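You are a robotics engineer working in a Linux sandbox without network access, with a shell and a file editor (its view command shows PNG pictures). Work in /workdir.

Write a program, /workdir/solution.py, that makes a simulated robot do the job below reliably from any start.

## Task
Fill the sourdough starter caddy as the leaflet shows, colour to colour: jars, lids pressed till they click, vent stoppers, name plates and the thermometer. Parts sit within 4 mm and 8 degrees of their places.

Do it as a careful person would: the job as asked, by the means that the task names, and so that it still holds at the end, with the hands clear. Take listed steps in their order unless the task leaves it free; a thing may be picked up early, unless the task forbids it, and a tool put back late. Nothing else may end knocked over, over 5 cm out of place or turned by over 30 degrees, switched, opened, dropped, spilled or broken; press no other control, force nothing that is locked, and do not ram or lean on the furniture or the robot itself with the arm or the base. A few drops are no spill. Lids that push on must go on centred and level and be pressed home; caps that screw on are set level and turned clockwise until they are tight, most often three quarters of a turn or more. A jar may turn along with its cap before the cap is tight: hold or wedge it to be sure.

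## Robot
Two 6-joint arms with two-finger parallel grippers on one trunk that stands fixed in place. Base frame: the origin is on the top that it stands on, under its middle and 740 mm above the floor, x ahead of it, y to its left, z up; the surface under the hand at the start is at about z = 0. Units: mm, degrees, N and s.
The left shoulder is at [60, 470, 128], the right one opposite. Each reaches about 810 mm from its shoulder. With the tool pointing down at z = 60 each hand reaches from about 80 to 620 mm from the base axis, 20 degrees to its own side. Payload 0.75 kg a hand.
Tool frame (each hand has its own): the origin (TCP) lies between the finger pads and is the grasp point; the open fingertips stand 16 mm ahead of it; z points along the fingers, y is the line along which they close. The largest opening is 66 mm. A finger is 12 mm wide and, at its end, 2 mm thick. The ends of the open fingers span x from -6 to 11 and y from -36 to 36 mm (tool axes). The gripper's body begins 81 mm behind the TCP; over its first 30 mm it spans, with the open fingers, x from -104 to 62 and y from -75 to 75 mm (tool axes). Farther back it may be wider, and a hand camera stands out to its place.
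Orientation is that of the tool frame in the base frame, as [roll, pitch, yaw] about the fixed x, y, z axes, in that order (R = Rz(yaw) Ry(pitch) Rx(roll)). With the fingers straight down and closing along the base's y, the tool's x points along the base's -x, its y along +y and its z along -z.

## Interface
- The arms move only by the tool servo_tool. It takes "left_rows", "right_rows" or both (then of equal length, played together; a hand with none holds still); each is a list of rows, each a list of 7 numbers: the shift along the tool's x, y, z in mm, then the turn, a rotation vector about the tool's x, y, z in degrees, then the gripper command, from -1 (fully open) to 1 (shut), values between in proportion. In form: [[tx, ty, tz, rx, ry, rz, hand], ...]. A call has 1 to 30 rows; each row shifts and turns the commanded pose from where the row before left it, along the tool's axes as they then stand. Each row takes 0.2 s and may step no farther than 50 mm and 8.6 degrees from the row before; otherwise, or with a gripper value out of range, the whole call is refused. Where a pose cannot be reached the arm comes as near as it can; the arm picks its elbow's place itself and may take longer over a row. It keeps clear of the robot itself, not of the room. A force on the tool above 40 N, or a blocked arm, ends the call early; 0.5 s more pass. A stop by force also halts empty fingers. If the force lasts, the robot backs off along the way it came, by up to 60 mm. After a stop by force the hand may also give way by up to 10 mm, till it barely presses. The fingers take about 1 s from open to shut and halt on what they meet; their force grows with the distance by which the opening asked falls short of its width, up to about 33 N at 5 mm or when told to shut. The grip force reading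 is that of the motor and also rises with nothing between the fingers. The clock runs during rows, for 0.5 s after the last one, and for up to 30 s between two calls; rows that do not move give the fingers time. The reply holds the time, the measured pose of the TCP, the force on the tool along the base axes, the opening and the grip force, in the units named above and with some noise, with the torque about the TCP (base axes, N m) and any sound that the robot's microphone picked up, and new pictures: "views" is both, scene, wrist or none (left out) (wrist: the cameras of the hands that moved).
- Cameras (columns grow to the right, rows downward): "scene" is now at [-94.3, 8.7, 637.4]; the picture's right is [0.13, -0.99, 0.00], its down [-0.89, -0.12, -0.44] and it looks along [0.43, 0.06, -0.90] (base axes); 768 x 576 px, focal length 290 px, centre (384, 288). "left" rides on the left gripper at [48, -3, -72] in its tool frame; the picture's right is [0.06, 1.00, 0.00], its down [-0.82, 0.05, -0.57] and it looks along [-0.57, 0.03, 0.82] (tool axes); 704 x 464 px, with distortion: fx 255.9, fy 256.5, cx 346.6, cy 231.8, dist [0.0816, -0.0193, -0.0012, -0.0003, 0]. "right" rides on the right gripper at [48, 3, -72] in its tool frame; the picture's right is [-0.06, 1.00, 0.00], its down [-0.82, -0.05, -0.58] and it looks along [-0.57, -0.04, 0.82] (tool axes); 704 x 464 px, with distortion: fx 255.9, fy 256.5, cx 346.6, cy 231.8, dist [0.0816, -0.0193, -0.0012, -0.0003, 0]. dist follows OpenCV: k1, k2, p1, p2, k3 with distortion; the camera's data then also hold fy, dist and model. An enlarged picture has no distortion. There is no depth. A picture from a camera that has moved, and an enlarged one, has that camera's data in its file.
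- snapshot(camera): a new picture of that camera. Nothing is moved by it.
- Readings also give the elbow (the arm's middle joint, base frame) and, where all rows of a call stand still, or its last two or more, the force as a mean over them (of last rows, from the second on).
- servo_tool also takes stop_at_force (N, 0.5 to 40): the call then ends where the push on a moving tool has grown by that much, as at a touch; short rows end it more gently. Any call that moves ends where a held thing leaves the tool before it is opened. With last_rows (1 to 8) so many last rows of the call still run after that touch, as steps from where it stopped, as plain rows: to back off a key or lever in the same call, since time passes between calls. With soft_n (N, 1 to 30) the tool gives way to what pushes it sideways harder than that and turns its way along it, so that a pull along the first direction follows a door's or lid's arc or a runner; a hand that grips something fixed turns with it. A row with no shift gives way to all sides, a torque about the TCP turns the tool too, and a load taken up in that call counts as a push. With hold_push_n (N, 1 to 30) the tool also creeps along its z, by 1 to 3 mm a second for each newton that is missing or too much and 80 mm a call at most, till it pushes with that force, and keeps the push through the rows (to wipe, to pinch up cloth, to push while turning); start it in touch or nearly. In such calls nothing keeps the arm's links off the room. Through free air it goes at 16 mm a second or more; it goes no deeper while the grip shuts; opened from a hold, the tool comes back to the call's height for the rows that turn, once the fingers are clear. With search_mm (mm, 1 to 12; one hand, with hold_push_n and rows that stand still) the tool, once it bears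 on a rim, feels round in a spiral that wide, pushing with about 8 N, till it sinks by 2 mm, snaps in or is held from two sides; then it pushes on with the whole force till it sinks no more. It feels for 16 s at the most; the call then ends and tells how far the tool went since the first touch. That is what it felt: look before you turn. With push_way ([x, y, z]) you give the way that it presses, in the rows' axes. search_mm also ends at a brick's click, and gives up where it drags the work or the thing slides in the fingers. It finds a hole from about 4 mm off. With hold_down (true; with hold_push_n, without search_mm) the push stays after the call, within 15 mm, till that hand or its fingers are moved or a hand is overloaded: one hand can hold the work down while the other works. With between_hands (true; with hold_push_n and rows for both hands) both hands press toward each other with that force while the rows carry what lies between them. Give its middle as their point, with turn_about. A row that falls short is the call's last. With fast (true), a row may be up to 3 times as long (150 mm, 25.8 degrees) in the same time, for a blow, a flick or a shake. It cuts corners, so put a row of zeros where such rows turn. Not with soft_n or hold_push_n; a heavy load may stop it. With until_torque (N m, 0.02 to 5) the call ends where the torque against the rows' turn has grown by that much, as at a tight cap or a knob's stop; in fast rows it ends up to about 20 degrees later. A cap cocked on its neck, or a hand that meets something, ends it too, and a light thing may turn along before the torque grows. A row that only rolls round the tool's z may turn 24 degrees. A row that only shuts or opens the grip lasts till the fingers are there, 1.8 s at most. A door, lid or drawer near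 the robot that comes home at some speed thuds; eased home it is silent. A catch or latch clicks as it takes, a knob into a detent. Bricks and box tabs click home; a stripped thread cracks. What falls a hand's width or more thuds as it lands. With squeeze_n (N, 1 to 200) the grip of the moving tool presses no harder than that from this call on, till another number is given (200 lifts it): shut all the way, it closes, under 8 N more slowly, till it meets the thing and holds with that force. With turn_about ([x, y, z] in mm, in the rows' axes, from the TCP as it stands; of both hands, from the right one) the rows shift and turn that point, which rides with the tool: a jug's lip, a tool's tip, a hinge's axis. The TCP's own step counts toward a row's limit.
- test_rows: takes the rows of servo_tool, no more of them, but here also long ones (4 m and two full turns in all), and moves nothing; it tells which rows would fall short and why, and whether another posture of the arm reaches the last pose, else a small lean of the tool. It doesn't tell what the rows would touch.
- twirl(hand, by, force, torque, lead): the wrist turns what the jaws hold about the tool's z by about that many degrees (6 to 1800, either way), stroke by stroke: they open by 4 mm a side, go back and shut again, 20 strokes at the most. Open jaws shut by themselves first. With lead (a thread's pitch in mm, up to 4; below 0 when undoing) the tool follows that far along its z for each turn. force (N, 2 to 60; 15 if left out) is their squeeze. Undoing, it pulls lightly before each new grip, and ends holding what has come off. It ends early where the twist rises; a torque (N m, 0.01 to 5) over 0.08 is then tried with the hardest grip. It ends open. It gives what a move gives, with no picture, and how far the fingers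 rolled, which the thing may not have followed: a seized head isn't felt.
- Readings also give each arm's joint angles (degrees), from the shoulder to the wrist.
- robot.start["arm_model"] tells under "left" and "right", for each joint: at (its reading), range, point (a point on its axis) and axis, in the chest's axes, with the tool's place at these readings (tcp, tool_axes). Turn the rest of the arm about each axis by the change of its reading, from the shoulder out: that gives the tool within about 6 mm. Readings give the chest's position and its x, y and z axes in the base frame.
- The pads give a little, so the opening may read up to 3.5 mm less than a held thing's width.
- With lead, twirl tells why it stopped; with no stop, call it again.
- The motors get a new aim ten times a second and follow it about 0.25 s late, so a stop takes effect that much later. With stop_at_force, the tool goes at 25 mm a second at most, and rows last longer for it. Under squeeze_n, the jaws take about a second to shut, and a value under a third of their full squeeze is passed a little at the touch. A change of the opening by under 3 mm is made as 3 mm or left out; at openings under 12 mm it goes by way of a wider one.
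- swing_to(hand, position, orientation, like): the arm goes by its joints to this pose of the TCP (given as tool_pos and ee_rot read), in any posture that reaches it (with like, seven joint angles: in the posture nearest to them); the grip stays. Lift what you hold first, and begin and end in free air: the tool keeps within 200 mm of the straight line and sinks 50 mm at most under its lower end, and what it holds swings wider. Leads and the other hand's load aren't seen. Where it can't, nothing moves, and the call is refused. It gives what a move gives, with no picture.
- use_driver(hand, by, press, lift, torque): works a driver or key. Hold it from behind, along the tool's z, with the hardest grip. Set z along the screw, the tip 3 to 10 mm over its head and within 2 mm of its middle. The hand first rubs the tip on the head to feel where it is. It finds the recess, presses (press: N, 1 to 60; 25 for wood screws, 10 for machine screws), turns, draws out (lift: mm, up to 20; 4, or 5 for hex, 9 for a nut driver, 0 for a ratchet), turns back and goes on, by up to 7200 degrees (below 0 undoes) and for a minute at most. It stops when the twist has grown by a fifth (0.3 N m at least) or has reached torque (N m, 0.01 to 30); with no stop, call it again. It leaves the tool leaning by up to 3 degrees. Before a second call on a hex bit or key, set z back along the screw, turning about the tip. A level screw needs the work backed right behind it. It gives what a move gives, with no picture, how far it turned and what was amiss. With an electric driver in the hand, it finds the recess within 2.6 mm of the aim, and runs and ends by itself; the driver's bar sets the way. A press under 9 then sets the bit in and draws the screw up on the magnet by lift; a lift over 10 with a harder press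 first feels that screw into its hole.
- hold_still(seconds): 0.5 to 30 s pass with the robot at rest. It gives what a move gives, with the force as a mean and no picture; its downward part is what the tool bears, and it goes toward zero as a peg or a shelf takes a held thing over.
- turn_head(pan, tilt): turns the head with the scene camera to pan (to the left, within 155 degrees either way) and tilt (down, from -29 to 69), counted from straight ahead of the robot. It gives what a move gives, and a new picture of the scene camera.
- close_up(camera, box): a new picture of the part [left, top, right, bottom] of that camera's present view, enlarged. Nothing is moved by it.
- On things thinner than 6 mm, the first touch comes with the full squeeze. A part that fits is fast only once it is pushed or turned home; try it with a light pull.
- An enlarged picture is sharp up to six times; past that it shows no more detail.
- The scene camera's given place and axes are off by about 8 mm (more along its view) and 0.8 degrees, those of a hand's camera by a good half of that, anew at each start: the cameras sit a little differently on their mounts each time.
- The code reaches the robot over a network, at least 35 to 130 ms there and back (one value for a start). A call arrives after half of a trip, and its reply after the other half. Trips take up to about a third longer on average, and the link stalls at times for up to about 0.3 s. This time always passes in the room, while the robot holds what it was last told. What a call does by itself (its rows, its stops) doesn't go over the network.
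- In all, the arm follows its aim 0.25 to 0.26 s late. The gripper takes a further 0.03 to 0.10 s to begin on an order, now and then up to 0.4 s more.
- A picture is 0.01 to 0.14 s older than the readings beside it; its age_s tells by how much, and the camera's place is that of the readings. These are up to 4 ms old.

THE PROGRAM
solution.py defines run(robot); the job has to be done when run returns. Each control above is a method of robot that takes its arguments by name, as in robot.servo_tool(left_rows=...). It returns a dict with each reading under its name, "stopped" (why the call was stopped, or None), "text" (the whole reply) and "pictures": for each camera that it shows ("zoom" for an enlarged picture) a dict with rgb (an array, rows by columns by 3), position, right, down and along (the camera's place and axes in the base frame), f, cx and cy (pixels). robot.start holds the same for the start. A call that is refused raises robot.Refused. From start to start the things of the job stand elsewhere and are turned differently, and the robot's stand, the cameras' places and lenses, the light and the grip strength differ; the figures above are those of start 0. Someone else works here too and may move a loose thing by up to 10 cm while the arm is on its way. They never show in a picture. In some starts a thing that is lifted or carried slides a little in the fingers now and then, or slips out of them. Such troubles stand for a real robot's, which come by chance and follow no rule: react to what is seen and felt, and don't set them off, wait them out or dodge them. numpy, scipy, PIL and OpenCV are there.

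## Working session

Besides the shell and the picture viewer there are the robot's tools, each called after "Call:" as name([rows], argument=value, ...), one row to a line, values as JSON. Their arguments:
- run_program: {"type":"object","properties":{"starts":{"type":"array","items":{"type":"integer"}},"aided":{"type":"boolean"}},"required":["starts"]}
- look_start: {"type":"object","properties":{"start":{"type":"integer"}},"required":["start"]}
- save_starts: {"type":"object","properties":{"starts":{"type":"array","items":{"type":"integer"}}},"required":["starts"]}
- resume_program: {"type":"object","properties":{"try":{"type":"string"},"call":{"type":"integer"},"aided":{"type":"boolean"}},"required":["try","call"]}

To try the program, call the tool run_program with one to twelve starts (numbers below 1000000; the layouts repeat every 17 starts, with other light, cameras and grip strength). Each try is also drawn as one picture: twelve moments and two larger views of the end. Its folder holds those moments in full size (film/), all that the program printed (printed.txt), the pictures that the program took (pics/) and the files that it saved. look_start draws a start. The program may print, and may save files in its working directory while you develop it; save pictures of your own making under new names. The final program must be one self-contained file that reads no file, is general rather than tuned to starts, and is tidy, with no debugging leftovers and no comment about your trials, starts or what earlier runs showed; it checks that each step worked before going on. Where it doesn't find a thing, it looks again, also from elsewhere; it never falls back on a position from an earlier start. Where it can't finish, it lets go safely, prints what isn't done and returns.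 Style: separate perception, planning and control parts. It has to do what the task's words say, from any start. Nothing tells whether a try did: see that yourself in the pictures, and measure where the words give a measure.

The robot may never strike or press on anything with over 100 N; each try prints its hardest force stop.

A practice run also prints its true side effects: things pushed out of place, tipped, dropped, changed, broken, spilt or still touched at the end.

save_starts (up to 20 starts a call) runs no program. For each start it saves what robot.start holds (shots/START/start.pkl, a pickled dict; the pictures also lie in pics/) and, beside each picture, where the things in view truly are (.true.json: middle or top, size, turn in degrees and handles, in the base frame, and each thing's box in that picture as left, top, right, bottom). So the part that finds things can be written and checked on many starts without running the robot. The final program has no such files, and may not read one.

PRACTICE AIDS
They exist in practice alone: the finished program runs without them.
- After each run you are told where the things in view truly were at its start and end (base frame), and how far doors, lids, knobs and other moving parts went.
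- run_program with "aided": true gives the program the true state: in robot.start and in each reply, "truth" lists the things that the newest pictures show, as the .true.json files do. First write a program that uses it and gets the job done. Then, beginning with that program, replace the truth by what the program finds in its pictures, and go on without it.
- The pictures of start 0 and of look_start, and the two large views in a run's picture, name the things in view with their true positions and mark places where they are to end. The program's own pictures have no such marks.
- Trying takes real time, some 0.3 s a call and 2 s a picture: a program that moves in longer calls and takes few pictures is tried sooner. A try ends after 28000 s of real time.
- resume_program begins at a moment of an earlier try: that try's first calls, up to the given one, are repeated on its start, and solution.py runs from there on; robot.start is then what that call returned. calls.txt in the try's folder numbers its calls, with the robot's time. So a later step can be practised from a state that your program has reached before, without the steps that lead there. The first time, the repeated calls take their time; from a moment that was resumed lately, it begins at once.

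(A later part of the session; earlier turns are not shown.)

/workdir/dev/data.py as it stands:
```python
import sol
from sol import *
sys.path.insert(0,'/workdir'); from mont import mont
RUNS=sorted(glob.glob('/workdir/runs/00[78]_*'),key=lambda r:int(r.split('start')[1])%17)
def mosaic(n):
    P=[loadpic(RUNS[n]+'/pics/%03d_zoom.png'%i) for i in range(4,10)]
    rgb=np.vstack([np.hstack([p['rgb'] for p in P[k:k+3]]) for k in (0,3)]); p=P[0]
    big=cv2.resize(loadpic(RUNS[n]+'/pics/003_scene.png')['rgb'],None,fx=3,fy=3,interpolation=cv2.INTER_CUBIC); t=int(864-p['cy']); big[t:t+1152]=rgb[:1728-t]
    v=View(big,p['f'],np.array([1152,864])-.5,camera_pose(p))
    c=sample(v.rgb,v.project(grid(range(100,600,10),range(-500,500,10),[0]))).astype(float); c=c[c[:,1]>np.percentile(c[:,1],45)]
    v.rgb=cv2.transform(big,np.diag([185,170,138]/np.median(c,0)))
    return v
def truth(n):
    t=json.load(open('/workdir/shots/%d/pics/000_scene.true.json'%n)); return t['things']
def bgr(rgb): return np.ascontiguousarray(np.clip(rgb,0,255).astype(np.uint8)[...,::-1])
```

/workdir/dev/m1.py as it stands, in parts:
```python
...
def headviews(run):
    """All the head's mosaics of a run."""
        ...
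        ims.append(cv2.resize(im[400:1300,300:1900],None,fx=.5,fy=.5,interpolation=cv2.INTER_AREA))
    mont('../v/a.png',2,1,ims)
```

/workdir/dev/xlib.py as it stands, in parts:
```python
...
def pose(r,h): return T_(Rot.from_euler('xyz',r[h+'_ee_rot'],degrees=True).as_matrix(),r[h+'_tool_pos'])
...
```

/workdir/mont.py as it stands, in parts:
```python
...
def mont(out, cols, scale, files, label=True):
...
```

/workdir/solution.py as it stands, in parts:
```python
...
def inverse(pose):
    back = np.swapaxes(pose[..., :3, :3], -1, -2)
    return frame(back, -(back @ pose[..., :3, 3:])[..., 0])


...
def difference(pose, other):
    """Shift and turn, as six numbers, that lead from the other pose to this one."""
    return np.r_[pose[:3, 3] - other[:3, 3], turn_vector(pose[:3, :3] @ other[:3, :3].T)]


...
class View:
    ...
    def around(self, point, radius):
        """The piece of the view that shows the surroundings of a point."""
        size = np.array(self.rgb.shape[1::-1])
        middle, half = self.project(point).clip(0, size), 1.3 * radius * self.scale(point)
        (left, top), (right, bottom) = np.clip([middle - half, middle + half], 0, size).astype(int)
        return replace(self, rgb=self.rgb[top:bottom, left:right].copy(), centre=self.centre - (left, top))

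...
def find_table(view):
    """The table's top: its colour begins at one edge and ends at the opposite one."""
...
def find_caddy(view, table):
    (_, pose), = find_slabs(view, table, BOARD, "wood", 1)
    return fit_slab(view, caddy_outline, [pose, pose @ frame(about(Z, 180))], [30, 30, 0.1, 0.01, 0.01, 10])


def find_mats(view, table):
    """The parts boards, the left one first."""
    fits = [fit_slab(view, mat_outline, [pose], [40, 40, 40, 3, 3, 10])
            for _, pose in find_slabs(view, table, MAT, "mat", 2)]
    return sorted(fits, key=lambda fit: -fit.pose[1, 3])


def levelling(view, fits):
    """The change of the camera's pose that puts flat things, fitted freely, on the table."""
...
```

Call:
run_program(starts=[306,307,308,309,310,311,312,313,314,315,316,317])

```text
start 306: the program ran to its end; ended at 1076 s after 918 calls; force stops 0; side effects: none; picture: runs/030_start306/film.png
truly, at the start (base frame, mm): starter caddy middle [263.0, 107.0, 32.0], turned 171.0 degrees; rye starter jar middle [600.0, 504.0, 26.0], turned 94.0 degrees; vent stopper middle [294.0, -71.0, 23.0], turned -34.0 degrees; rye name plate middle [268.0, 423.0, 28.0], turned -87.0 degrees; wheat starter jar middle [391.0, 358.0, 49.0], turned 179.0 degrees; vent stopper middle [510.0, -187.0, 23.0], turned 43.0 degrees; wheat name plate middle [317.0, 526.0, 28.0], turned -87.0 degrees; spelt starter jar middle [59.0, 311.0, 39.0], turned 176.0 degrees; vent stopper middle [456.0, -206.0, 23.0], turned -24.0 degrees; spelt name plate middle [262.0, 523.0, 28.0], turned -87.0 degrees; barley starter jar middle [342.0, 283.0, 39.0], turned -76.0 degrees; vent stopper middle [319.0, -251.0, 23.0], turned -108.0 degrees; barley name plate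 middle [323.0, 427.0, 28.0], turned -87.0 degrees; dial thermometer middle [476.0, -26.0, 10.0], turned 94.0 degrees; red jar lid middle [388.0, -387.0, 9.0], turned 0.0 degrees; yellow jar lid middle [103.0, -68.0, 9.0], turned 124.0 degrees
truly, at the end (base frame, mm): starter caddy middle [263.0, 107.0, 32.0], turned 171.0 degrees; rye starter jar middle [381.0, 80.0, 63.0], turned -105.0 degrees; vent stopper middle [380.0, 79.0, 111.0], turned -32.0 degrees; rye name plate middle [390.0, 137.0, 42.0], turned 171.0 degrees; wheat starter jar middle [301.0, 93.0, 63.0], turned 148.0 degrees; vent stopper middle [143.0, 119.0, 111.0], turned 164.0 degrees; wheat name plate middle [311.0, 150.0, 42.0], turned 171.0 degrees; spelt starter jar middle [222.0, 106.0, 63.0], turned -126.0 degrees; vent stopper middle [223.0, 107.0, 111.0], turned 17.0 degrees; spelt name plate middle [232.0, 163.0, 42.0], turned 171.0 degrees; barley starter jar middle [143.0, 119.0, 63.0], turned -87.0 degrees; vent stopper middle [301.0, 93.0, 111.0], turned -40.0 degrees; barley name plate middle [153.0, 176.0, 42.0], turned 171.0 degrees; dial thermometer middle [254.0, 52.0, 83.0], turned -119.0 degrees; red jar lid middle [381.0, 80.0, 100.0], turned 114.0 degrees; yellow jar lid middle [301.0, 93.0, 100.0], turned 87.0 degrees
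While placing the red jar: stopped in row 7 (left hand): the held thing left the tool; the commanded pose is now the measured one
While placing the stopper: the stopper is not where it was
The caddy is filled.

start 307: the program ran to its end; ended at 877 s after 806 calls; force stops 0; side effects: none; picture: runs/030_start307/film.png
truly, at the start (base frame, mm): starter caddy middle [275.0, 15.0, 32.0], turned 3.0 degrees; rye starter jar middle [117.0, 248.0, 39.0], turned 15.0 degrees; vent stopper middle [470.0, -63.0, 13.0], turned 178.0 degrees; rye name plate middle [258.0, 317.0, 28.0], turned -90.0 degrees; wheat starter jar middle [509.0, 135.0, 39.0], turned 36.0 degrees; vent stopper middle [378.0, -386.0, 23.0], turned -114.0 degrees; wheat name plate middle [312.0, 417.0, 28.0], turned -90.0 degrees; spelt starter jar middle [387.0, 395.0, 49.0], turned 33.0 degrees; vent stopper middle [189.0, -337.0, 13.0], turned 167.0 degrees; spelt name plate middle [257.0, 417.0, 28.0], turned -90.0 degrees; barley starter jar middle [379.0, 525.0, 44.0], turned -67.0 degrees; vent stopper middle [285.0, -92.0, 13.0], turned 50.0 degrees; barley name plate middle [313.0, 317.0, 28.0], turned -90.0 degrees; dial thermometer middle [359.0, -258.0, 20.0], turned 120.0 degrees; red jar lid middle [296.0, -515.0, 9.0], turned 166.0 degrees; yellow jar lid middle [345.0, -147.0, 15.0], turned 164.0 degrees
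truly, at the end (base frame, mm): starter caddy middle [275.0, 15.0, 32.0], turned 3.0 degrees; rye starter jar middle [155.0, 15.0, 63.0], turned 63.0 degrees; vent stopper middle [235.0, 20.0, 111.0], turned -158.0 degrees; rye name plate middle [159.0, -42.0, 42.0], turned 3.0 degrees; wheat starter jar middle [235.0, 20.0, 63.0], turned 39.0 degrees; vent stopper middle [156.0, 15.0, 111.0], turned -47.0 degrees; wheat name plate middle [238.0, -38.0, 42.0], turned 3.0 degrees; spelt starter jar middle [315.0, 25.0, 63.0], turned 12.0 degrees; vent stopper middle [394.0, 30.0, 111.0], turned 68.0 degrees; spelt name plate middle [319.0, -33.0, 42.0], turned 3.0 degrees; barley starter jar middle [394.0, 30.0, 63.0], turned -50.0 degrees; vent stopper middle [314.0, 25.0, 111.0], turned 51.0 degrees; barley name plate middle [399.0, -28.0, 42.0], turned 3.0 degrees; dial thermometer middle [272.0, 70.0, 83.0], turned 85.0 degrees; red jar lid middle [155.0, 15.0, 100.0], turned -100.0 degrees; yellow jar lid middle [235.0, 20.0, 100.0], turned -131.0 degrees
While placing the blue jar: the blue jar is not where it was
The caddy is filled.

start 308: the program ran to its end; ended at 911 s after 804 calls; force stops 0; side effects: none; picture: runs/030_start308/film.png
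truly, at the start (base frame, mm): starter caddy middle [310.0, 67.0, 32.0], turned 177.0 degrees; rye starter jar middle [486.0, 277.0, 49.0], turned -176.0 degrees; vent stopper middle [404.0, -203.0, 23.0], turned -120.0 degrees; rye name plate middle [212.0, 332.0, 28.0], turned -85.0 degrees; wheat starter jar middle [334.0, 457.0, 49.0], turned -9.0 degrees; vent stopper middle [223.0, -393.0, 23.0], turned 154.0 degrees; wheat name plate middle [258.0, 436.0, 28.0], turned -85.0 degrees; spelt starter jar middle [397.0, 192.0, 39.0], turned 171.0 degrees; vent stopper middle [188.0, -399.0, 13.0], turned 175.0 degrees; spelt name plate middle [203.0, 431.0, 28.0], turned -85.0 degrees; barley starter jar middle [549.0, 484.0, 39.0], turned 145.0 degrees; vent stopper middle [353.0, -141.0, 13.0], turned 59.0 degrees; barley name plate middle [266.0, 336.0, 28.0], turned -85.0 degrees; dial thermometer middle [197.0, -467.0, 10.0], turned 21.0 degrees; red jar lid middle [497.0, -269.0, 18.0], turned -155.0 degrees; yellow jar lid middle [637.0, -335.0, 9.0], turned 3.0 degrees
truly, at the end (base frame, mm): starter caddy middle [281.0, -26.0, 32.0], turned 169.0 degrees; rye starter jar middle [397.0, -58.0, 63.0], turned 58.0 degrees; vent stopper middle [242.0, -27.0, 111.0], turned -80.0 degrees; rye name plate middle [409.0, -1.0, 42.0], turned 169.0 degrees; wheat starter jar middle [319.0, -42.0, 63.0], turned -119.0 degrees; vent stopper middle [162.0, -12.0, 111.0], turned -167.0 degrees; wheat name plate middle [331.0, 14.0, 42.0], turned 169.0 degrees; spelt starter jar middle [242.0, -27.0, 63.0], turned 170.0 degrees; vent stopper middle [397.0, -58.0, 111.0], turned 92.0 degrees; spelt name plate middle [252.0, 30.0, 42.0], turned 169.0 degrees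; barley starter jar middle [162.0, -11.0, 63.0], turned 62.0 degrees; vent stopper middle [319.0, -43.0, 111.0], turned 26.0 degrees; barley name plate middle [174.0, 46.0, 42.0], turned 169.0 degrees; dial thermometer middle [271.0, -81.0, 83.0], turned -117.0 degrees; red jar lid middle [397.0, -58.0, 100.0], turned -106.0 degrees; yellow jar lid middle [319.0, -42.0, 100.0], turned 41.0 degrees
While placing the yellow jar: stopped in row 7 (left hand): the held thing left the tool; the commanded pose is now the measured one
The caddy is filled.

start 309: the program ran to its end; ended at 1043 s after 868 calls; force stops 0; side effects: none; picture: runs/030_start309/film.png
truly, at the start (base frame, mm): starter caddy middle [335.0, 130.0, 32.0], turned -90.0 degrees; rye starter jar middle [128.0, 306.0, 39.0], turned -145.0 degrees; vent stopper middle [529.0, -13.0, 13.0], turned -58.0 degrees; rye name plate middle [255.0, 440.0, 28.0], turned -98.0 degrees; wheat starter jar middle [553.0, 396.0, 44.0], turned -169.0 degrees; vent stopper middle [250.0, -71.0, 19.0], turned 28.0 degrees; wheat name plate middle [323.0, 531.0, 28.0], turned -98.0 degrees; spelt starter jar middle [476.0, 652.0, 26.0], turned 177.0 degrees; vent stopper middle [282.0, -311.0, 23.0], turned -179.0 degrees; spelt name plate middle [268.0, 539.0, 28.0], turned -98.0 degrees; barley starter jar middle [408.0, 459.0, 49.0], turned 20.0 degrees; vent stopper middle [550.0, -126.0, 13.0], turned 125.0 degrees; barley name plate middle [309.0, 432.0, 28.0], turned -98.0 degrees; dial thermometer middle [229.0, -8.0, 15.0], turned -178.0 degrees; red jar lid middle [203.0, -318.0, 15.0], turned -8.0 degrees; yellow jar lid middle [189.0, -212.0, 17.0], turned 117.0 degrees
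truly, at the end (base frame, mm): starter caddy middle [335.0, 130.0, 32.0], turned -90.0 degrees; rye starter jar middle [343.0, 249.0, 63.0], turned -126.0 degrees; vent stopper middle [343.0, 90.0, 111.0], turned -38.0 degrees; rye name plate middle [285.0, 251.0, 42.0], turned -90.0 degrees; wheat starter jar middle [343.0, 170.0, 63.0], turned 141.0 degrees; vent stopper middle [343.0, 9.0, 111.0], turned -79.0 degrees; wheat name plate middle [285.0, 170.0, 42.0], turned -90.0 degrees; spelt starter jar middle [343.0, 90.0, 63.0], turned 97.0 degrees; vent stopper middle [343.0, 249.0, 111.0], turned -93.0 degrees; spelt name plate middle [285.0, 90.0, 42.0], turned -90.0 degrees; barley starter jar middle [343.0, 10.0, 63.0], turned -14.0 degrees; vent stopper middle [344.0, 170.0, 111.0], turned -146.0 degrees; barley name plate middle [285.0, 10.0, 42.0], turned -90.0 degrees; dial thermometer middle [390.0, 131.0, 83.0], turned -19.0 degrees; red jar lid middle [343.0, 249.0, 100.0], turned 54.0 degrees; yellow jar lid middle [343.0, 170.0, 100.0], turned 92.0 degrees
While placing the blue jar: the blue jar is not where it was
The caddy is filled.

start 310: the program ran to its end; ended at 868 s after 768 calls; force stops 0; side effects: none; picture: runs/030_start310/film.png
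truly, at the start (base frame, mm): starter caddy middle [342.0, -45.0, 32.0], turned -92.0 degrees; rye starter jar middle [479.0, 348.0, 49.0], turned -22.0 degrees; vent stopper middle [408.0, -395.0, 23.0], turned 6.0 degrees; rye name plate middle [217.0, 253.0, 28.0], turned -92.0 degrees; wheat starter jar middle [184.0, 152.0, 44.0], turned -105.0 degrees; vent stopper middle [250.0, -243.0, 9.0], turned 140.0 degrees; wheat name plate middle [276.0, 350.0, 28.0], turned -92.0 degrees; spelt starter jar middle [79.0, 289.0, 39.0], turned 69.0 degrees; vent stopper middle [440.0, -549.0, 13.0], turned 35.0 degrees; spelt name plate middle [221.0, 353.0, 28.0], turned -92.0 degrees; barley starter jar middle [155.0, -84.0, 39.0], turned 110.0 degrees; vent stopper middle [153.0, -364.0, 13.0], turned -99.0 degrees; barley name plate middle [272.0, 250.0, 28.0], turned -92.0 degrees; dial thermometer middle [301.0, -594.0, 10.0], turned -116.0 degrees; red jar lid middle [218.0, -345.0, 19.0], turned -149.0 degrees; yellow jar lid middle [564.0, -341.0, 9.0], turned 50.0 degrees
truly, at the end (base frame, mm): starter caddy middle [343.0, -45.0, 32.0], turned -92.0 degrees; rye starter jar middle [354.0, 75.0, 63.0], turned -62.0 degrees; vent stopper middle [350.0, -86.0, 111.0], turned 46.0 degrees; rye name plate middle [296.0, 76.0, 42.0], turned -92.0 degrees; wheat starter jar middle [352.0, -5.0, 63.0], turned -74.0 degrees; vent stopper middle [347.0, -166.0, 111.0], turned -10.0 degrees; wheat name plate middle [294.0, -4.0, 42.0], turned -92.0 degrees; spelt starter jar middle [350.0, -86.0, 63.0], turned -105.0 degrees; vent stopper middle [354.0, 74.0, 111.0], turned 143.0 degrees; spelt name plate middle [291.0, -84.0, 42.0], turned -92.0 degrees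; barley starter jar middle [347.0, -166.0, 63.0], turned 89.0 degrees; vent stopper middle [352.0, -5.0, 111.0], turned 39.0 degrees; barley name plate middle [289.0, -163.0, 42.0], turned -92.0 degrees; dial thermometer middle [398.0, -48.0, 83.0], turned -163.0 degrees; red jar lid middle [354.0, 75.0, 100.0], turned -41.0 degrees; yellow jar lid middle [352.0, -5.0, 100.0], turned 71.0 degrees
The caddy is filled.

start 311: the program ran to its end; ended at 879 s after 758 calls; force stops 0; side effects: none; picture: runs/030_start311/film.png
truly, at the start (base frame, mm): starter caddy middle [235.0, 135.0, 32.0], turned 162.0 degrees; rye starter jar middle [401.0, 587.0, 49.0], turned -177.0 degrees; vent stopper middle [550.0, -5.0, 13.0], turned 7.0 degrees; rye name plate middle [281.0, 408.0, 28.0], turned -86.0 degrees; wheat starter jar middle [626.0, 510.0, 39.0], turned -36.0 degrees; vent stopper middle [295.0, -222.0, 23.0], turned 35.0 degrees; wheat name plate middle [329.0, 511.0, 28.0], turned -86.0 degrees; spelt starter jar middle [483.0, 264.0, 39.0], turned -155.0 degrees; vent stopper middle [221.0, -362.0, 13.0], turned 68.0 degrees; spelt name plate middle [274.0, 507.0, 28.0], turned -86.0 degrees; barley starter jar middle [395.0, 415.0, 49.0], turned 29.0 degrees; vent stopper middle [533.0, -176.0, 13.0], turned -17.0 degrees; barley name plate middle [336.0, 412.0, 28.0], turned -86.0 degrees; dial thermometer middle [250.0, -119.0, 25.0], turned 115.0 degrees; red jar lid middle [567.0, -249.0, 9.0], turned 165.0 degrees; yellow jar lid middle [370.0, -95.0, 19.0], turned -121.0 degrees
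truly, at the end (base frame, mm): starter caddy middle [235.0, 135.0, 32.0], turned 162.0 degrees; rye starter jar middle [347.0, 90.0, 63.0], turned 115.0 degrees; vent stopper middle [347.0, 90.0, 111.0], turned 19.0 degrees; rye name plate middle [365.0, 144.0, 42.0], turned 162.0 degrees; wheat starter jar middle [271.0, 114.0, 63.0], turned -96.0 degrees; vent stopper middle [271.0, 115.0, 111.0], turned 107.0 degrees; wheat name plate middle [289.0, 169.0, 42.0], turned 162.0 degrees; spelt starter jar middle [195.0, 140.0, 63.0], turned 175.0 degrees; vent stopper middle [195.0, 140.0, 111.0], turned -142.0 degrees; spelt name plate middle [213.0, 194.0, 42.0], turned 162.0 degrees; barley starter jar middle [119.0, 165.0, 63.0], turned -45.0 degrees; vent stopper middle [119.0, 165.0, 111.0], turned -69.0 degrees; barley name plate middle [137.0, 219.0, 42.0], turned 162.0 degrees; dial thermometer middle [218.0, 82.0, 83.0], turned -139.0 degrees; red jar lid middle [347.0, 90.0, 100.0], turned -74.0 degrees; yellow jar lid middle [271.0, 114.0, 100.0], turned -10.0 degrees
While placing the blue lid: the blue lid is not where it was
The caddy is filled.

start 312: the program ran to its end; ended at 908 s after 803 calls; force stops 0; side effects: none; picture: runs/030_start312/film.png
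truly, at the start (base frame, mm): starter caddy middle [244.0, -34.0, 32.0], turned -7.0 degrees; rye starter jar middle [292.0, 199.0, 49.0], turned -169.0 degrees; vent stopper middle [443.0, -291.0, 23.0], turned -126.0 degrees; rye name plate middle [158.0, 211.0, 28.0], turned -92.0 degrees; wheat starter jar middle [393.0, 376.0, 49.0], turned -129.0 degrees; vent stopper middle [242.0, -571.0, 13.0], turned -40.0 degrees; wheat name plate middle [216.0, 310.0, 28.0], turned -92.0 degrees; spelt starter jar middle [689.0, 163.0, 39.0], turned -61.0 degrees; vent stopper middle [400.0, -361.0, 23.0], turned -161.0 degrees; spelt name plate middle [161.0, 311.0, 28.0], turned -92.0 degrees; barley starter jar middle [460.0, 27.0, 39.0], turned -100.0 degrees; vent stopper middle [370.0, -224.0, 13.0], turned -72.0 degrees; barley name plate middle [213.0, 210.0, 28.0], turned -92.0 degrees; dial thermometer middle [332.0, -381.0, 20.0], turned -179.0 degrees; red jar lid middle [403.0, -434.0, 19.0], turned 59.0 degrees; yellow jar lid middle [137.0, -244.0, 9.0], turned -21.0 degrees
truly, at the end (base frame, mm): starter caddy middle [244.0, -34.0, 32.0], turned -7.0 degrees; rye starter jar middle [126.0, -13.0, 63.0], turned -165.0 degrees; vent stopper middle [286.0, -31.0, 111.0], turned -92.0 degrees; rye name plate middle [119.0, -70.0, 42.0], turned -7.0 degrees; wheat starter jar middle [205.0, -21.0, 63.0], turned -157.0 degrees; vent stopper middle [126.0, -13.0, 111.0], turned 73.0 degrees; wheat name plate middle [199.0, -79.0, 42.0], turned -6.0 degrees; spelt starter jar middle [285.0, -31.0, 63.0], turned 173.0 degrees; vent stopper middle [205.0, -21.0, 111.0], turned -99.0 degrees; spelt name plate middle [279.0, -88.0, 42.0], turned -7.0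 degrees; barley starter jar middle [364.0, -40.0, 63.0], turned -106.0 degrees; vent stopper middle [364.0, -40.0, 111.0], turned -62.0 degrees; barley name plate middle [358.0, -97.0, 42.0], turned -7.0 degrees; dial thermometer middle [251.0, 22.0, 83.0], turned 62.0 degrees; red jar lid middle [126.0, -13.0, 100.0], turned 139.0 degrees; yellow jar lid middle [205.0, -21.0, 100.0], turned -18.0 degrees
The caddy is filled.

start 313: the program ran to its end; ended at 933 s after 795 calls; force stops 0; side effects: none; picture: runs/030_start313/film.png
truly, at the start (base frame, mm): starter caddy middle [241.0, -46.0, 32.0], turned 4.0 degrees; rye starter jar middle [116.0, 184.0, 43.0], turned 92.0 degrees; vent stopper middle [249.0, -518.0, 23.0], turned -46.0 degrees; rye name plate middle [171.0, 184.0, 28.0], turned -91.0 degrees; wheat starter jar middle [441.0, 293.0, 49.0], turned 24.0 degrees; vent stopper middle [476.0, -205.0, 13.0], turned -41.0 degrees; wheat name plate middle [228.0, 283.0, 28.0], turned -91.0 degrees; spelt starter jar middle [461.0, 42.0, 39.0], turned 40.0 degrees; vent stopper middle [453.0, -247.0, 13.0], turned 3.0 degrees; spelt name plate middle [173.0, 284.0, 28.0], turned -91.0 degrees; barley starter jar middle [377.0, 129.0, 49.0], turned -178.0 degrees; vent stopper middle [259.0, -622.0, 13.0], turned 48.0 degrees; barley name plate middle [226.0, 183.0, 28.0], turned -91.0 degrees; dial thermometer middle [222.0, -247.0, 10.0], turned 83.0 degrees; red jar lid middle [504.0, -534.0, 19.0], turned -45.0 degrees; yellow jar lid middle [379.0, -606.0, 9.0], turned 61.0 degrees
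truly, at the end (base frame, mm): starter caddy middle [241.0, -46.0, 32.0], turned 4.0 degrees; rye starter jar middle [120.0, -46.0, 63.0], turned -45.0 degrees; vent stopper middle [120.0, -45.0, 111.0], turned 47.0 degrees; rye name plate middle [125.0, -104.0, 42.0], turned 3.0 degrees; wheat starter jar middle [200.0, -40.0, 63.0], turned -64.0 degrees; vent stopper middle [280.0, -36.0, 111.0], turned -6.0 degrees; wheat name plate middle [205.0, -98.0, 42.0], turned 4.0 degrees; spelt starter jar middle [281.0, -36.0, 63.0], turned 54.0 degrees; vent stopper middle [201.0, -40.0, 111.0], turned 45.0 degrees; spelt name plate middle [285.0, -93.0, 42.0], turned 4.0 degrees; barley starter jar middle [361.0, -31.0, 63.0], turned 34.0 degrees; vent stopper middle [360.0, -31.0, 111.0], turned 158.0 degrees; barley name plate middle [364.0, -89.0, 42.0], turned 4.0 degrees; dial thermometer middle [238.0, 8.0, 83.0], turned 64.0 degrees; red jar lid middle [120.0, -46.0, 100.0], turned 45.0 degrees; yellow jar lid middle [200.0, -40.0, 100.0], turned 169.0 degrees
The caddy is filled.

start 314: the program ran to its end; ended at 811 s after 763 calls; force stops 0; side effects: none; picture: runs/030_start314/film.png
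truly, at the start (base frame, mm): starter caddy middle [287.0, -6.0, 32.0], turned -88.0 degrees; rye starter jar middle [492.0, 257.0, 39.0], turned -86.0 degrees; vent stopper middle [180.0, -57.0, 13.0], turned -122.0 degrees; rye name plate middle [180.0, 255.0, 28.0], turned -90.0 degrees; wheat starter jar middle [414.0, 88.0, 39.0], turned 0.0 degrees; vent stopper middle [475.0, -253.0, 13.0], turned -126.0 degrees; wheat name plate middle [235.0, 355.0, 28.0], turned -90.0 degrees; spelt starter jar middle [1.0, 224.0, 39.0], turned 52.0 degrees; vent stopper middle [470.0, -216.0, 13.0], turned 7.0 degrees; spelt name plate middle [180.0, 355.0, 28.0], turned -90.0 degrees; barley starter jar middle [432.0, 494.0, 26.0], turned -179.0 degrees; vent stopper middle [283.0, -524.0, 13.0], turned 40.0 degrees; barley name plate middle [235.0, 255.0, 28.0], turned -90.0 degrees; dial thermometer middle [466.0, -336.0, 15.0], turned 15.0 degrees; red jar lid middle [360.0, -486.0, 16.0], turned -26.0 degrees; yellow jar lid middle [69.0, -97.0, 9.0], turned -147.0 degrees
truly, at the end (base frame, mm): starter caddy middle [287.0, -6.0, 32.0], turned -88.0 degrees; rye starter jar middle [290.0, 114.0, 63.0], turned -127.0 degrees; vent stopper middle [299.0, -126.0, 111.0], turned -133.0 degrees; rye name plate middle [232.0, 111.0, 42.0], turned -88.0 degrees; wheat starter jar middle [293.0, 34.0, 63.0], turned -7.0 degrees; vent stopper middle [293.0, 35.0, 111.0], turned -113.0 degrees; wheat name plate middle [235.0, 32.0, 42.0], turned -88.0 degrees; spelt starter jar middle [296.0, -46.0, 63.0], turned 63.0 degrees; vent stopper middle [297.0, -47.0, 111.0], turned 39.0 degrees; spelt name plate middle [238.0, -48.0, 42.0], turned -88.0 degrees; barley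 starter jar middle [300.0, -126.0, 63.0], turned -86.0 degrees; vent stopper middle [290.0, 115.0, 111.0], turned 30.0 degrees; barley name plate middle [242.0, -128.0, 42.0], turned -88.0 degrees; dial thermometer middle [341.0, -4.0, 83.0], turned -118.0 degrees; red jar lid middle [290.0, 114.0, 100.0], turned 159.0 degrees; yellow jar lid middle [293.0, 34.0, 100.0], turned 153.0 degrees
The caddy is filled.

start 315: the program ran to its end; ended at 889 s after 751 calls; force stops 0; side effects: none; picture: runs/030_start315/film.png
truly, at the start (base frame, mm): starter caddy middle [218.0, 143.0, 32.0], turned -1.0 degrees; rye starter jar middle [428.0, 613.0, 44.0], turned -49.0 degrees; vent stopper middle [107.0, -75.0, 13.0], turned 150.0 degrees; rye name plate middle [189.0, 398.0, 28.0], turned -88.0 degrees; wheat starter jar middle [383.0, 491.0, 49.0], turned -106.0 degrees; vent stopper middle [264.0, -29.0, 13.0], turned -138.0 degrees; wheat name plate middle [240.0, 500.0, 28.0], turned -88.0 degrees; spelt starter jar middle [366.0, 359.0, 49.0], turned -116.0 degrees; vent stopper middle [487.0, -325.0, 13.0], turned -9.0 degrees; spelt name plate middle [185.0, 498.0, 28.0], turned -88.0 degrees; barley starter jar middle [92.0, 291.0, 39.0], turned -13.0 degrees; vent stopper middle [258.0, -256.0, 23.0], turned 42.0 degrees; barley name plate middle [244.0, 400.0, 28.0], turned -88.0 degrees; dial thermometer middle [256.0, -410.0, 10.0], turned -80.0 degrees; red jar lid middle [110.0, -321.0, 9.0], turned 178.0 degrees; yellow jar lid middle [89.0, -176.0, 9.0], turned -142.0 degrees
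truly, at the end (base frame, mm): starter caddy middle [218.0, 143.0, 32.0], turned -1.0 degrees; rye starter jar middle [98.0, 154.0, 63.0], turned 128.0 degrees; vent stopper middle [339.0, 148.0, 111.0], turned -88.0 degrees; rye name plate middle [96.0, 96.0, 42.0], turned -1.0 degrees; wheat starter jar middle [178.0, 152.0, 63.0], turned -146.0 degrees; vent stopper middle [259.0, 150.0, 111.0], turned -130.0 degrees; wheat name plate middle [176.0, 93.0, 42.0], turned -1.0 degrees; spelt starter jar middle [258.0, 150.0, 63.0], turned -130.0 degrees; vent stopper middle [98.0, 155.0, 111.0], turned 29.0 degrees; spelt name plate middle [257.0, 92.0, 42.0], turned -1.0 degrees; barley starter jar middle [339.0, 149.0, 63.0], turned 6.0 degrees; vent stopper middle [178.0, 152.0, 111.0], turned 32.0 degrees; barley name plate middle [337.0, 90.0, 42.0], turned -1.0 degrees; dial thermometer middle [219.0, 198.0, 83.0], turned -42.0 degrees; red jar lid middle [98.0, 154.0, 100.0], turned 2.0 degrees; yellow jar lid middle [178.0, 152.0, 100.0], turned 66.0 degrees
The caddy is filled.

start 316: the program ran to its end; ended at 835 s after 761 calls; force stops 0; side effects: none; picture: runs/030_start316/film.png
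truly, at the start (base frame, mm): starter caddy middle [327.0, -136.0, 32.0], turned -173.0 degrees; rye starter jar middle [439.0, 421.0, 26.0], turned -14.0 degrees; vent stopper middle [204.0, -371.0, 23.0], turned -156.0 degrees; rye name plate middle [258.0, 196.0, 28.0], turned -95.0 degrees; wheat starter jar middle [320.0, 436.0, 26.0], turned -2.0 degrees; vent stopper middle [310.0, -618.0, 13.0], turned 13.0 degrees; wheat name plate middle [322.0, 290.0, 28.0], turned -95.0 degrees; spelt starter jar middle [333.0, 41.0, 39.0], turned 111.0 degrees; vent stopper middle [494.0, -285.0, 13.0], turned 33.0 degrees; spelt name plate middle [267.0, 295.0, 28.0], turned -95.0 degrees; barley starter jar middle [519.0, 95.0, 49.0], turned 7.0 degrees; vent stopper middle [171.0, -576.0, 13.0], turned -175.0 degrees; barley name plate middle [313.0, 191.0, 28.0], turned -95.0 degrees; dial thermometer middle [144.0, -313.0, 10.0], turned -75.0 degrees; red jar lid middle [527.0, -578.0, 9.0], turned -26.0 degrees; yellow jar lid middle [210.0, -494.0, 19.0], turned -36.0 degrees
truly, at the end (base frame, mm): starter caddy middle [327.0, -136.0, 32.0], turned -173.0 degrees; rye starter jar middle [448.0, -130.0, 63.0], turned -140.0 degrees; vent stopper middle [289.0, -148.0, 111.0], turned -132.0 degrees; rye name plate middle [441.0, -72.0, 42.0], turned -173.0 degrees; wheat starter jar middle [368.0, -139.0, 63.0], turned -77.0 degrees; vent stopper middle [368.0, -139.0, 111.0], turned 88.0 degrees; wheat name plate middle [362.0, -82.0, 42.0], turned -174.0 degrees; spelt starter jar middle [289.0, -148.0, 63.0], turned 62.0 degrees; vent stopper middle [210.0, -158.0, 111.0], turned 67.0 degrees; spelt name plate middle [282.0, -91.0, 42.0], turned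 -174.0 degrees; barley starter jar middle [210.0, -158.0, 63.0], turned 33.0 degrees; vent stopper middle [449.0, -129.0, 111.0], turned 13.0 degrees; barley name plate middle [203.0, -100.0, 42.0], turned -173.0 degrees; dial thermometer middle [334.0, -190.0, 83.0], turned -165.0 degrees; red jar lid middle [448.0, -130.0, 100.0], turned 10.0 degrees; yellow jar lid middle [368.0, -139.0, 100.0], turned 9.0 degrees
The caddy is filled.

start 317: the program ran to its end; ended at 930 s after 841 calls; force stops 0; side effects: none; picture: runs/030_start317/film.png
truly, at the start (base frame, mm): starter caddy middle [335.0, 130.0, 32.0], turned -90.0 degrees; rye starter jar middle [157.0, 238.0, 39.0], turned -72.0 degrees; vent stopper middle [427.0, -9.0, 13.0], turned -23.0 degrees; rye name plate middle [221.0, 426.0, 28.0], turned -92.0 degrees; wheat starter jar middle [454.0, 664.0, 26.0], turned 174.0 degrees; vent stopper middle [157.0, -137.0, 13.0], turned -95.0 degrees; wheat name plate middle [279.0, 524.0, 28.0], turned -92.0 degrees; spelt starter jar middle [459.0, 162.0, 39.0], turned -149.0 degrees; vent stopper middle [189.0, -166.0, 13.0], turned 180.0 degrees; spelt name plate middle [224.0, 526.0, 28.0], turned -92.0 degrees; barley starter jar middle [332.0, 489.0, 49.0], turned -4.0 degrees; vent stopper middle [358.0, -309.0, 23.0], turned 177.0 degrees; barley name plate middle [276.0, 424.0, 28.0], turned -92.0 degrees; dial thermometer middle [440.0, -301.0, 20.0], turned -89.0 degrees; red jar lid middle [354.0, -231.0, 19.0], turned -52.0 degrees; yellow jar lid middle [170.0, -320.0, 9.0], turned -164.0 degrees
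truly, at the end (base frame, mm): starter caddy middle [335.0, 130.0, 32.0], turned -90.0 degrees; rye starter jar middle [344.0, 250.0, 63.0], turned -51.0 degrees; vent stopper middle [342.0, 11.0, 111.0], turned -22.0 degrees; rye name plate middle [285.0, 250.0, 42.0], turned -90.0 degrees; wheat starter jar middle [344.0, 170.0, 63.0], turned 166.0 degrees; vent stopper middle [344.0, 89.0, 111.0], turned -69.0 degrees; wheat name plate middle [285.0, 170.0, 42.0], turned -90.0 degrees; spelt starter jar middle [344.0, 90.0, 63.0], turned -158.0 degrees; vent stopper middle [343.0, 170.0, 111.0], turned -146.0 degrees; spelt name plate middle [285.0, 90.0, 42.0], turned -90.0 degrees; barley starter jar middle [343.0, 10.0, 63.0], turned -66.0 degrees; vent stopper middle [344.0, 250.0, 111.0], turned -82.0 degrees; barley name plate middle [285.0, 10.0, 42.0], turned -90.0 degrees; dial thermometer middle [391.0, 130.0, 83.0], turned -170.0 degrees; red jar lid middle [344.0, 250.0, 100.0], turned 17.0 degrees; yellow jar lid middle [344.0, 170.0, 100.0], turned -103.0 degrees
The caddy is filled.
```

```bash
cd /workdir; cp solution.py solution_030.py; cp -r src src_030; ls runs/030_start308/film; cd dev; cat > m7.py <<'E'
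from m1 import *
ims=[]
for run in sorted(glob.glob('../runs/%s_*'%sys.argv[1])):
    V=list(headviews(run)); v=V[0][1]; ms=find_mats(v,find_table(v)); L=levelling(v,ms); M=inverse(v.pose)@L@v.pose; v.pose=v.pose@M; t=find_table(v)
    w=V[-1][1]; w.pose=w.pose@M; c=find_caddy(w,t); a=w.around(c.pose[:3,3]+60*Z,150); im=cv2.resize(bgr(a.rgb),(400,400),interpolation=cv2.INTER_AREA); cv2.putText(im,run.split('start')[1],(5,20),0,.7,(0,0,0),2); ims.append(im)
    if run.endswith(tuple(sys.argv[2:]) or 'x'):
        for n,u,g in V[1:-1]:
            u.pose=u.pose@M; print(run[-3:],n,difference(find_caddy(u,t).pose,np.eye(4))[[0,1,5]])
mont('../v/a.png',4,1,ims)
E
python3 m7.py 030 308
```

```text
00_0s.png
01_53s.png
02_91s.png
03_147s.png
04_207s.png
05_278s.png
06_374s.png
07_514s.png
08_618s.png
09_725s.png
10_844s.png
11_911s.png
308 46 [289.5 -20.8 168.8]
308 79 [289.5 -20.8 168.8]
308 118 [289.5 -20.8 168.8]
308 187 [289.6 -20.8 168.8]
308 302 [289.4 -20.8 168.8]
308 460 [289.4 -20.8 168.8]
308 525 [289.3 -20.8 168.8]
308 631 [289.3 -20.7 168.8]
308 777 [289.3 -20.9 168.8]
```

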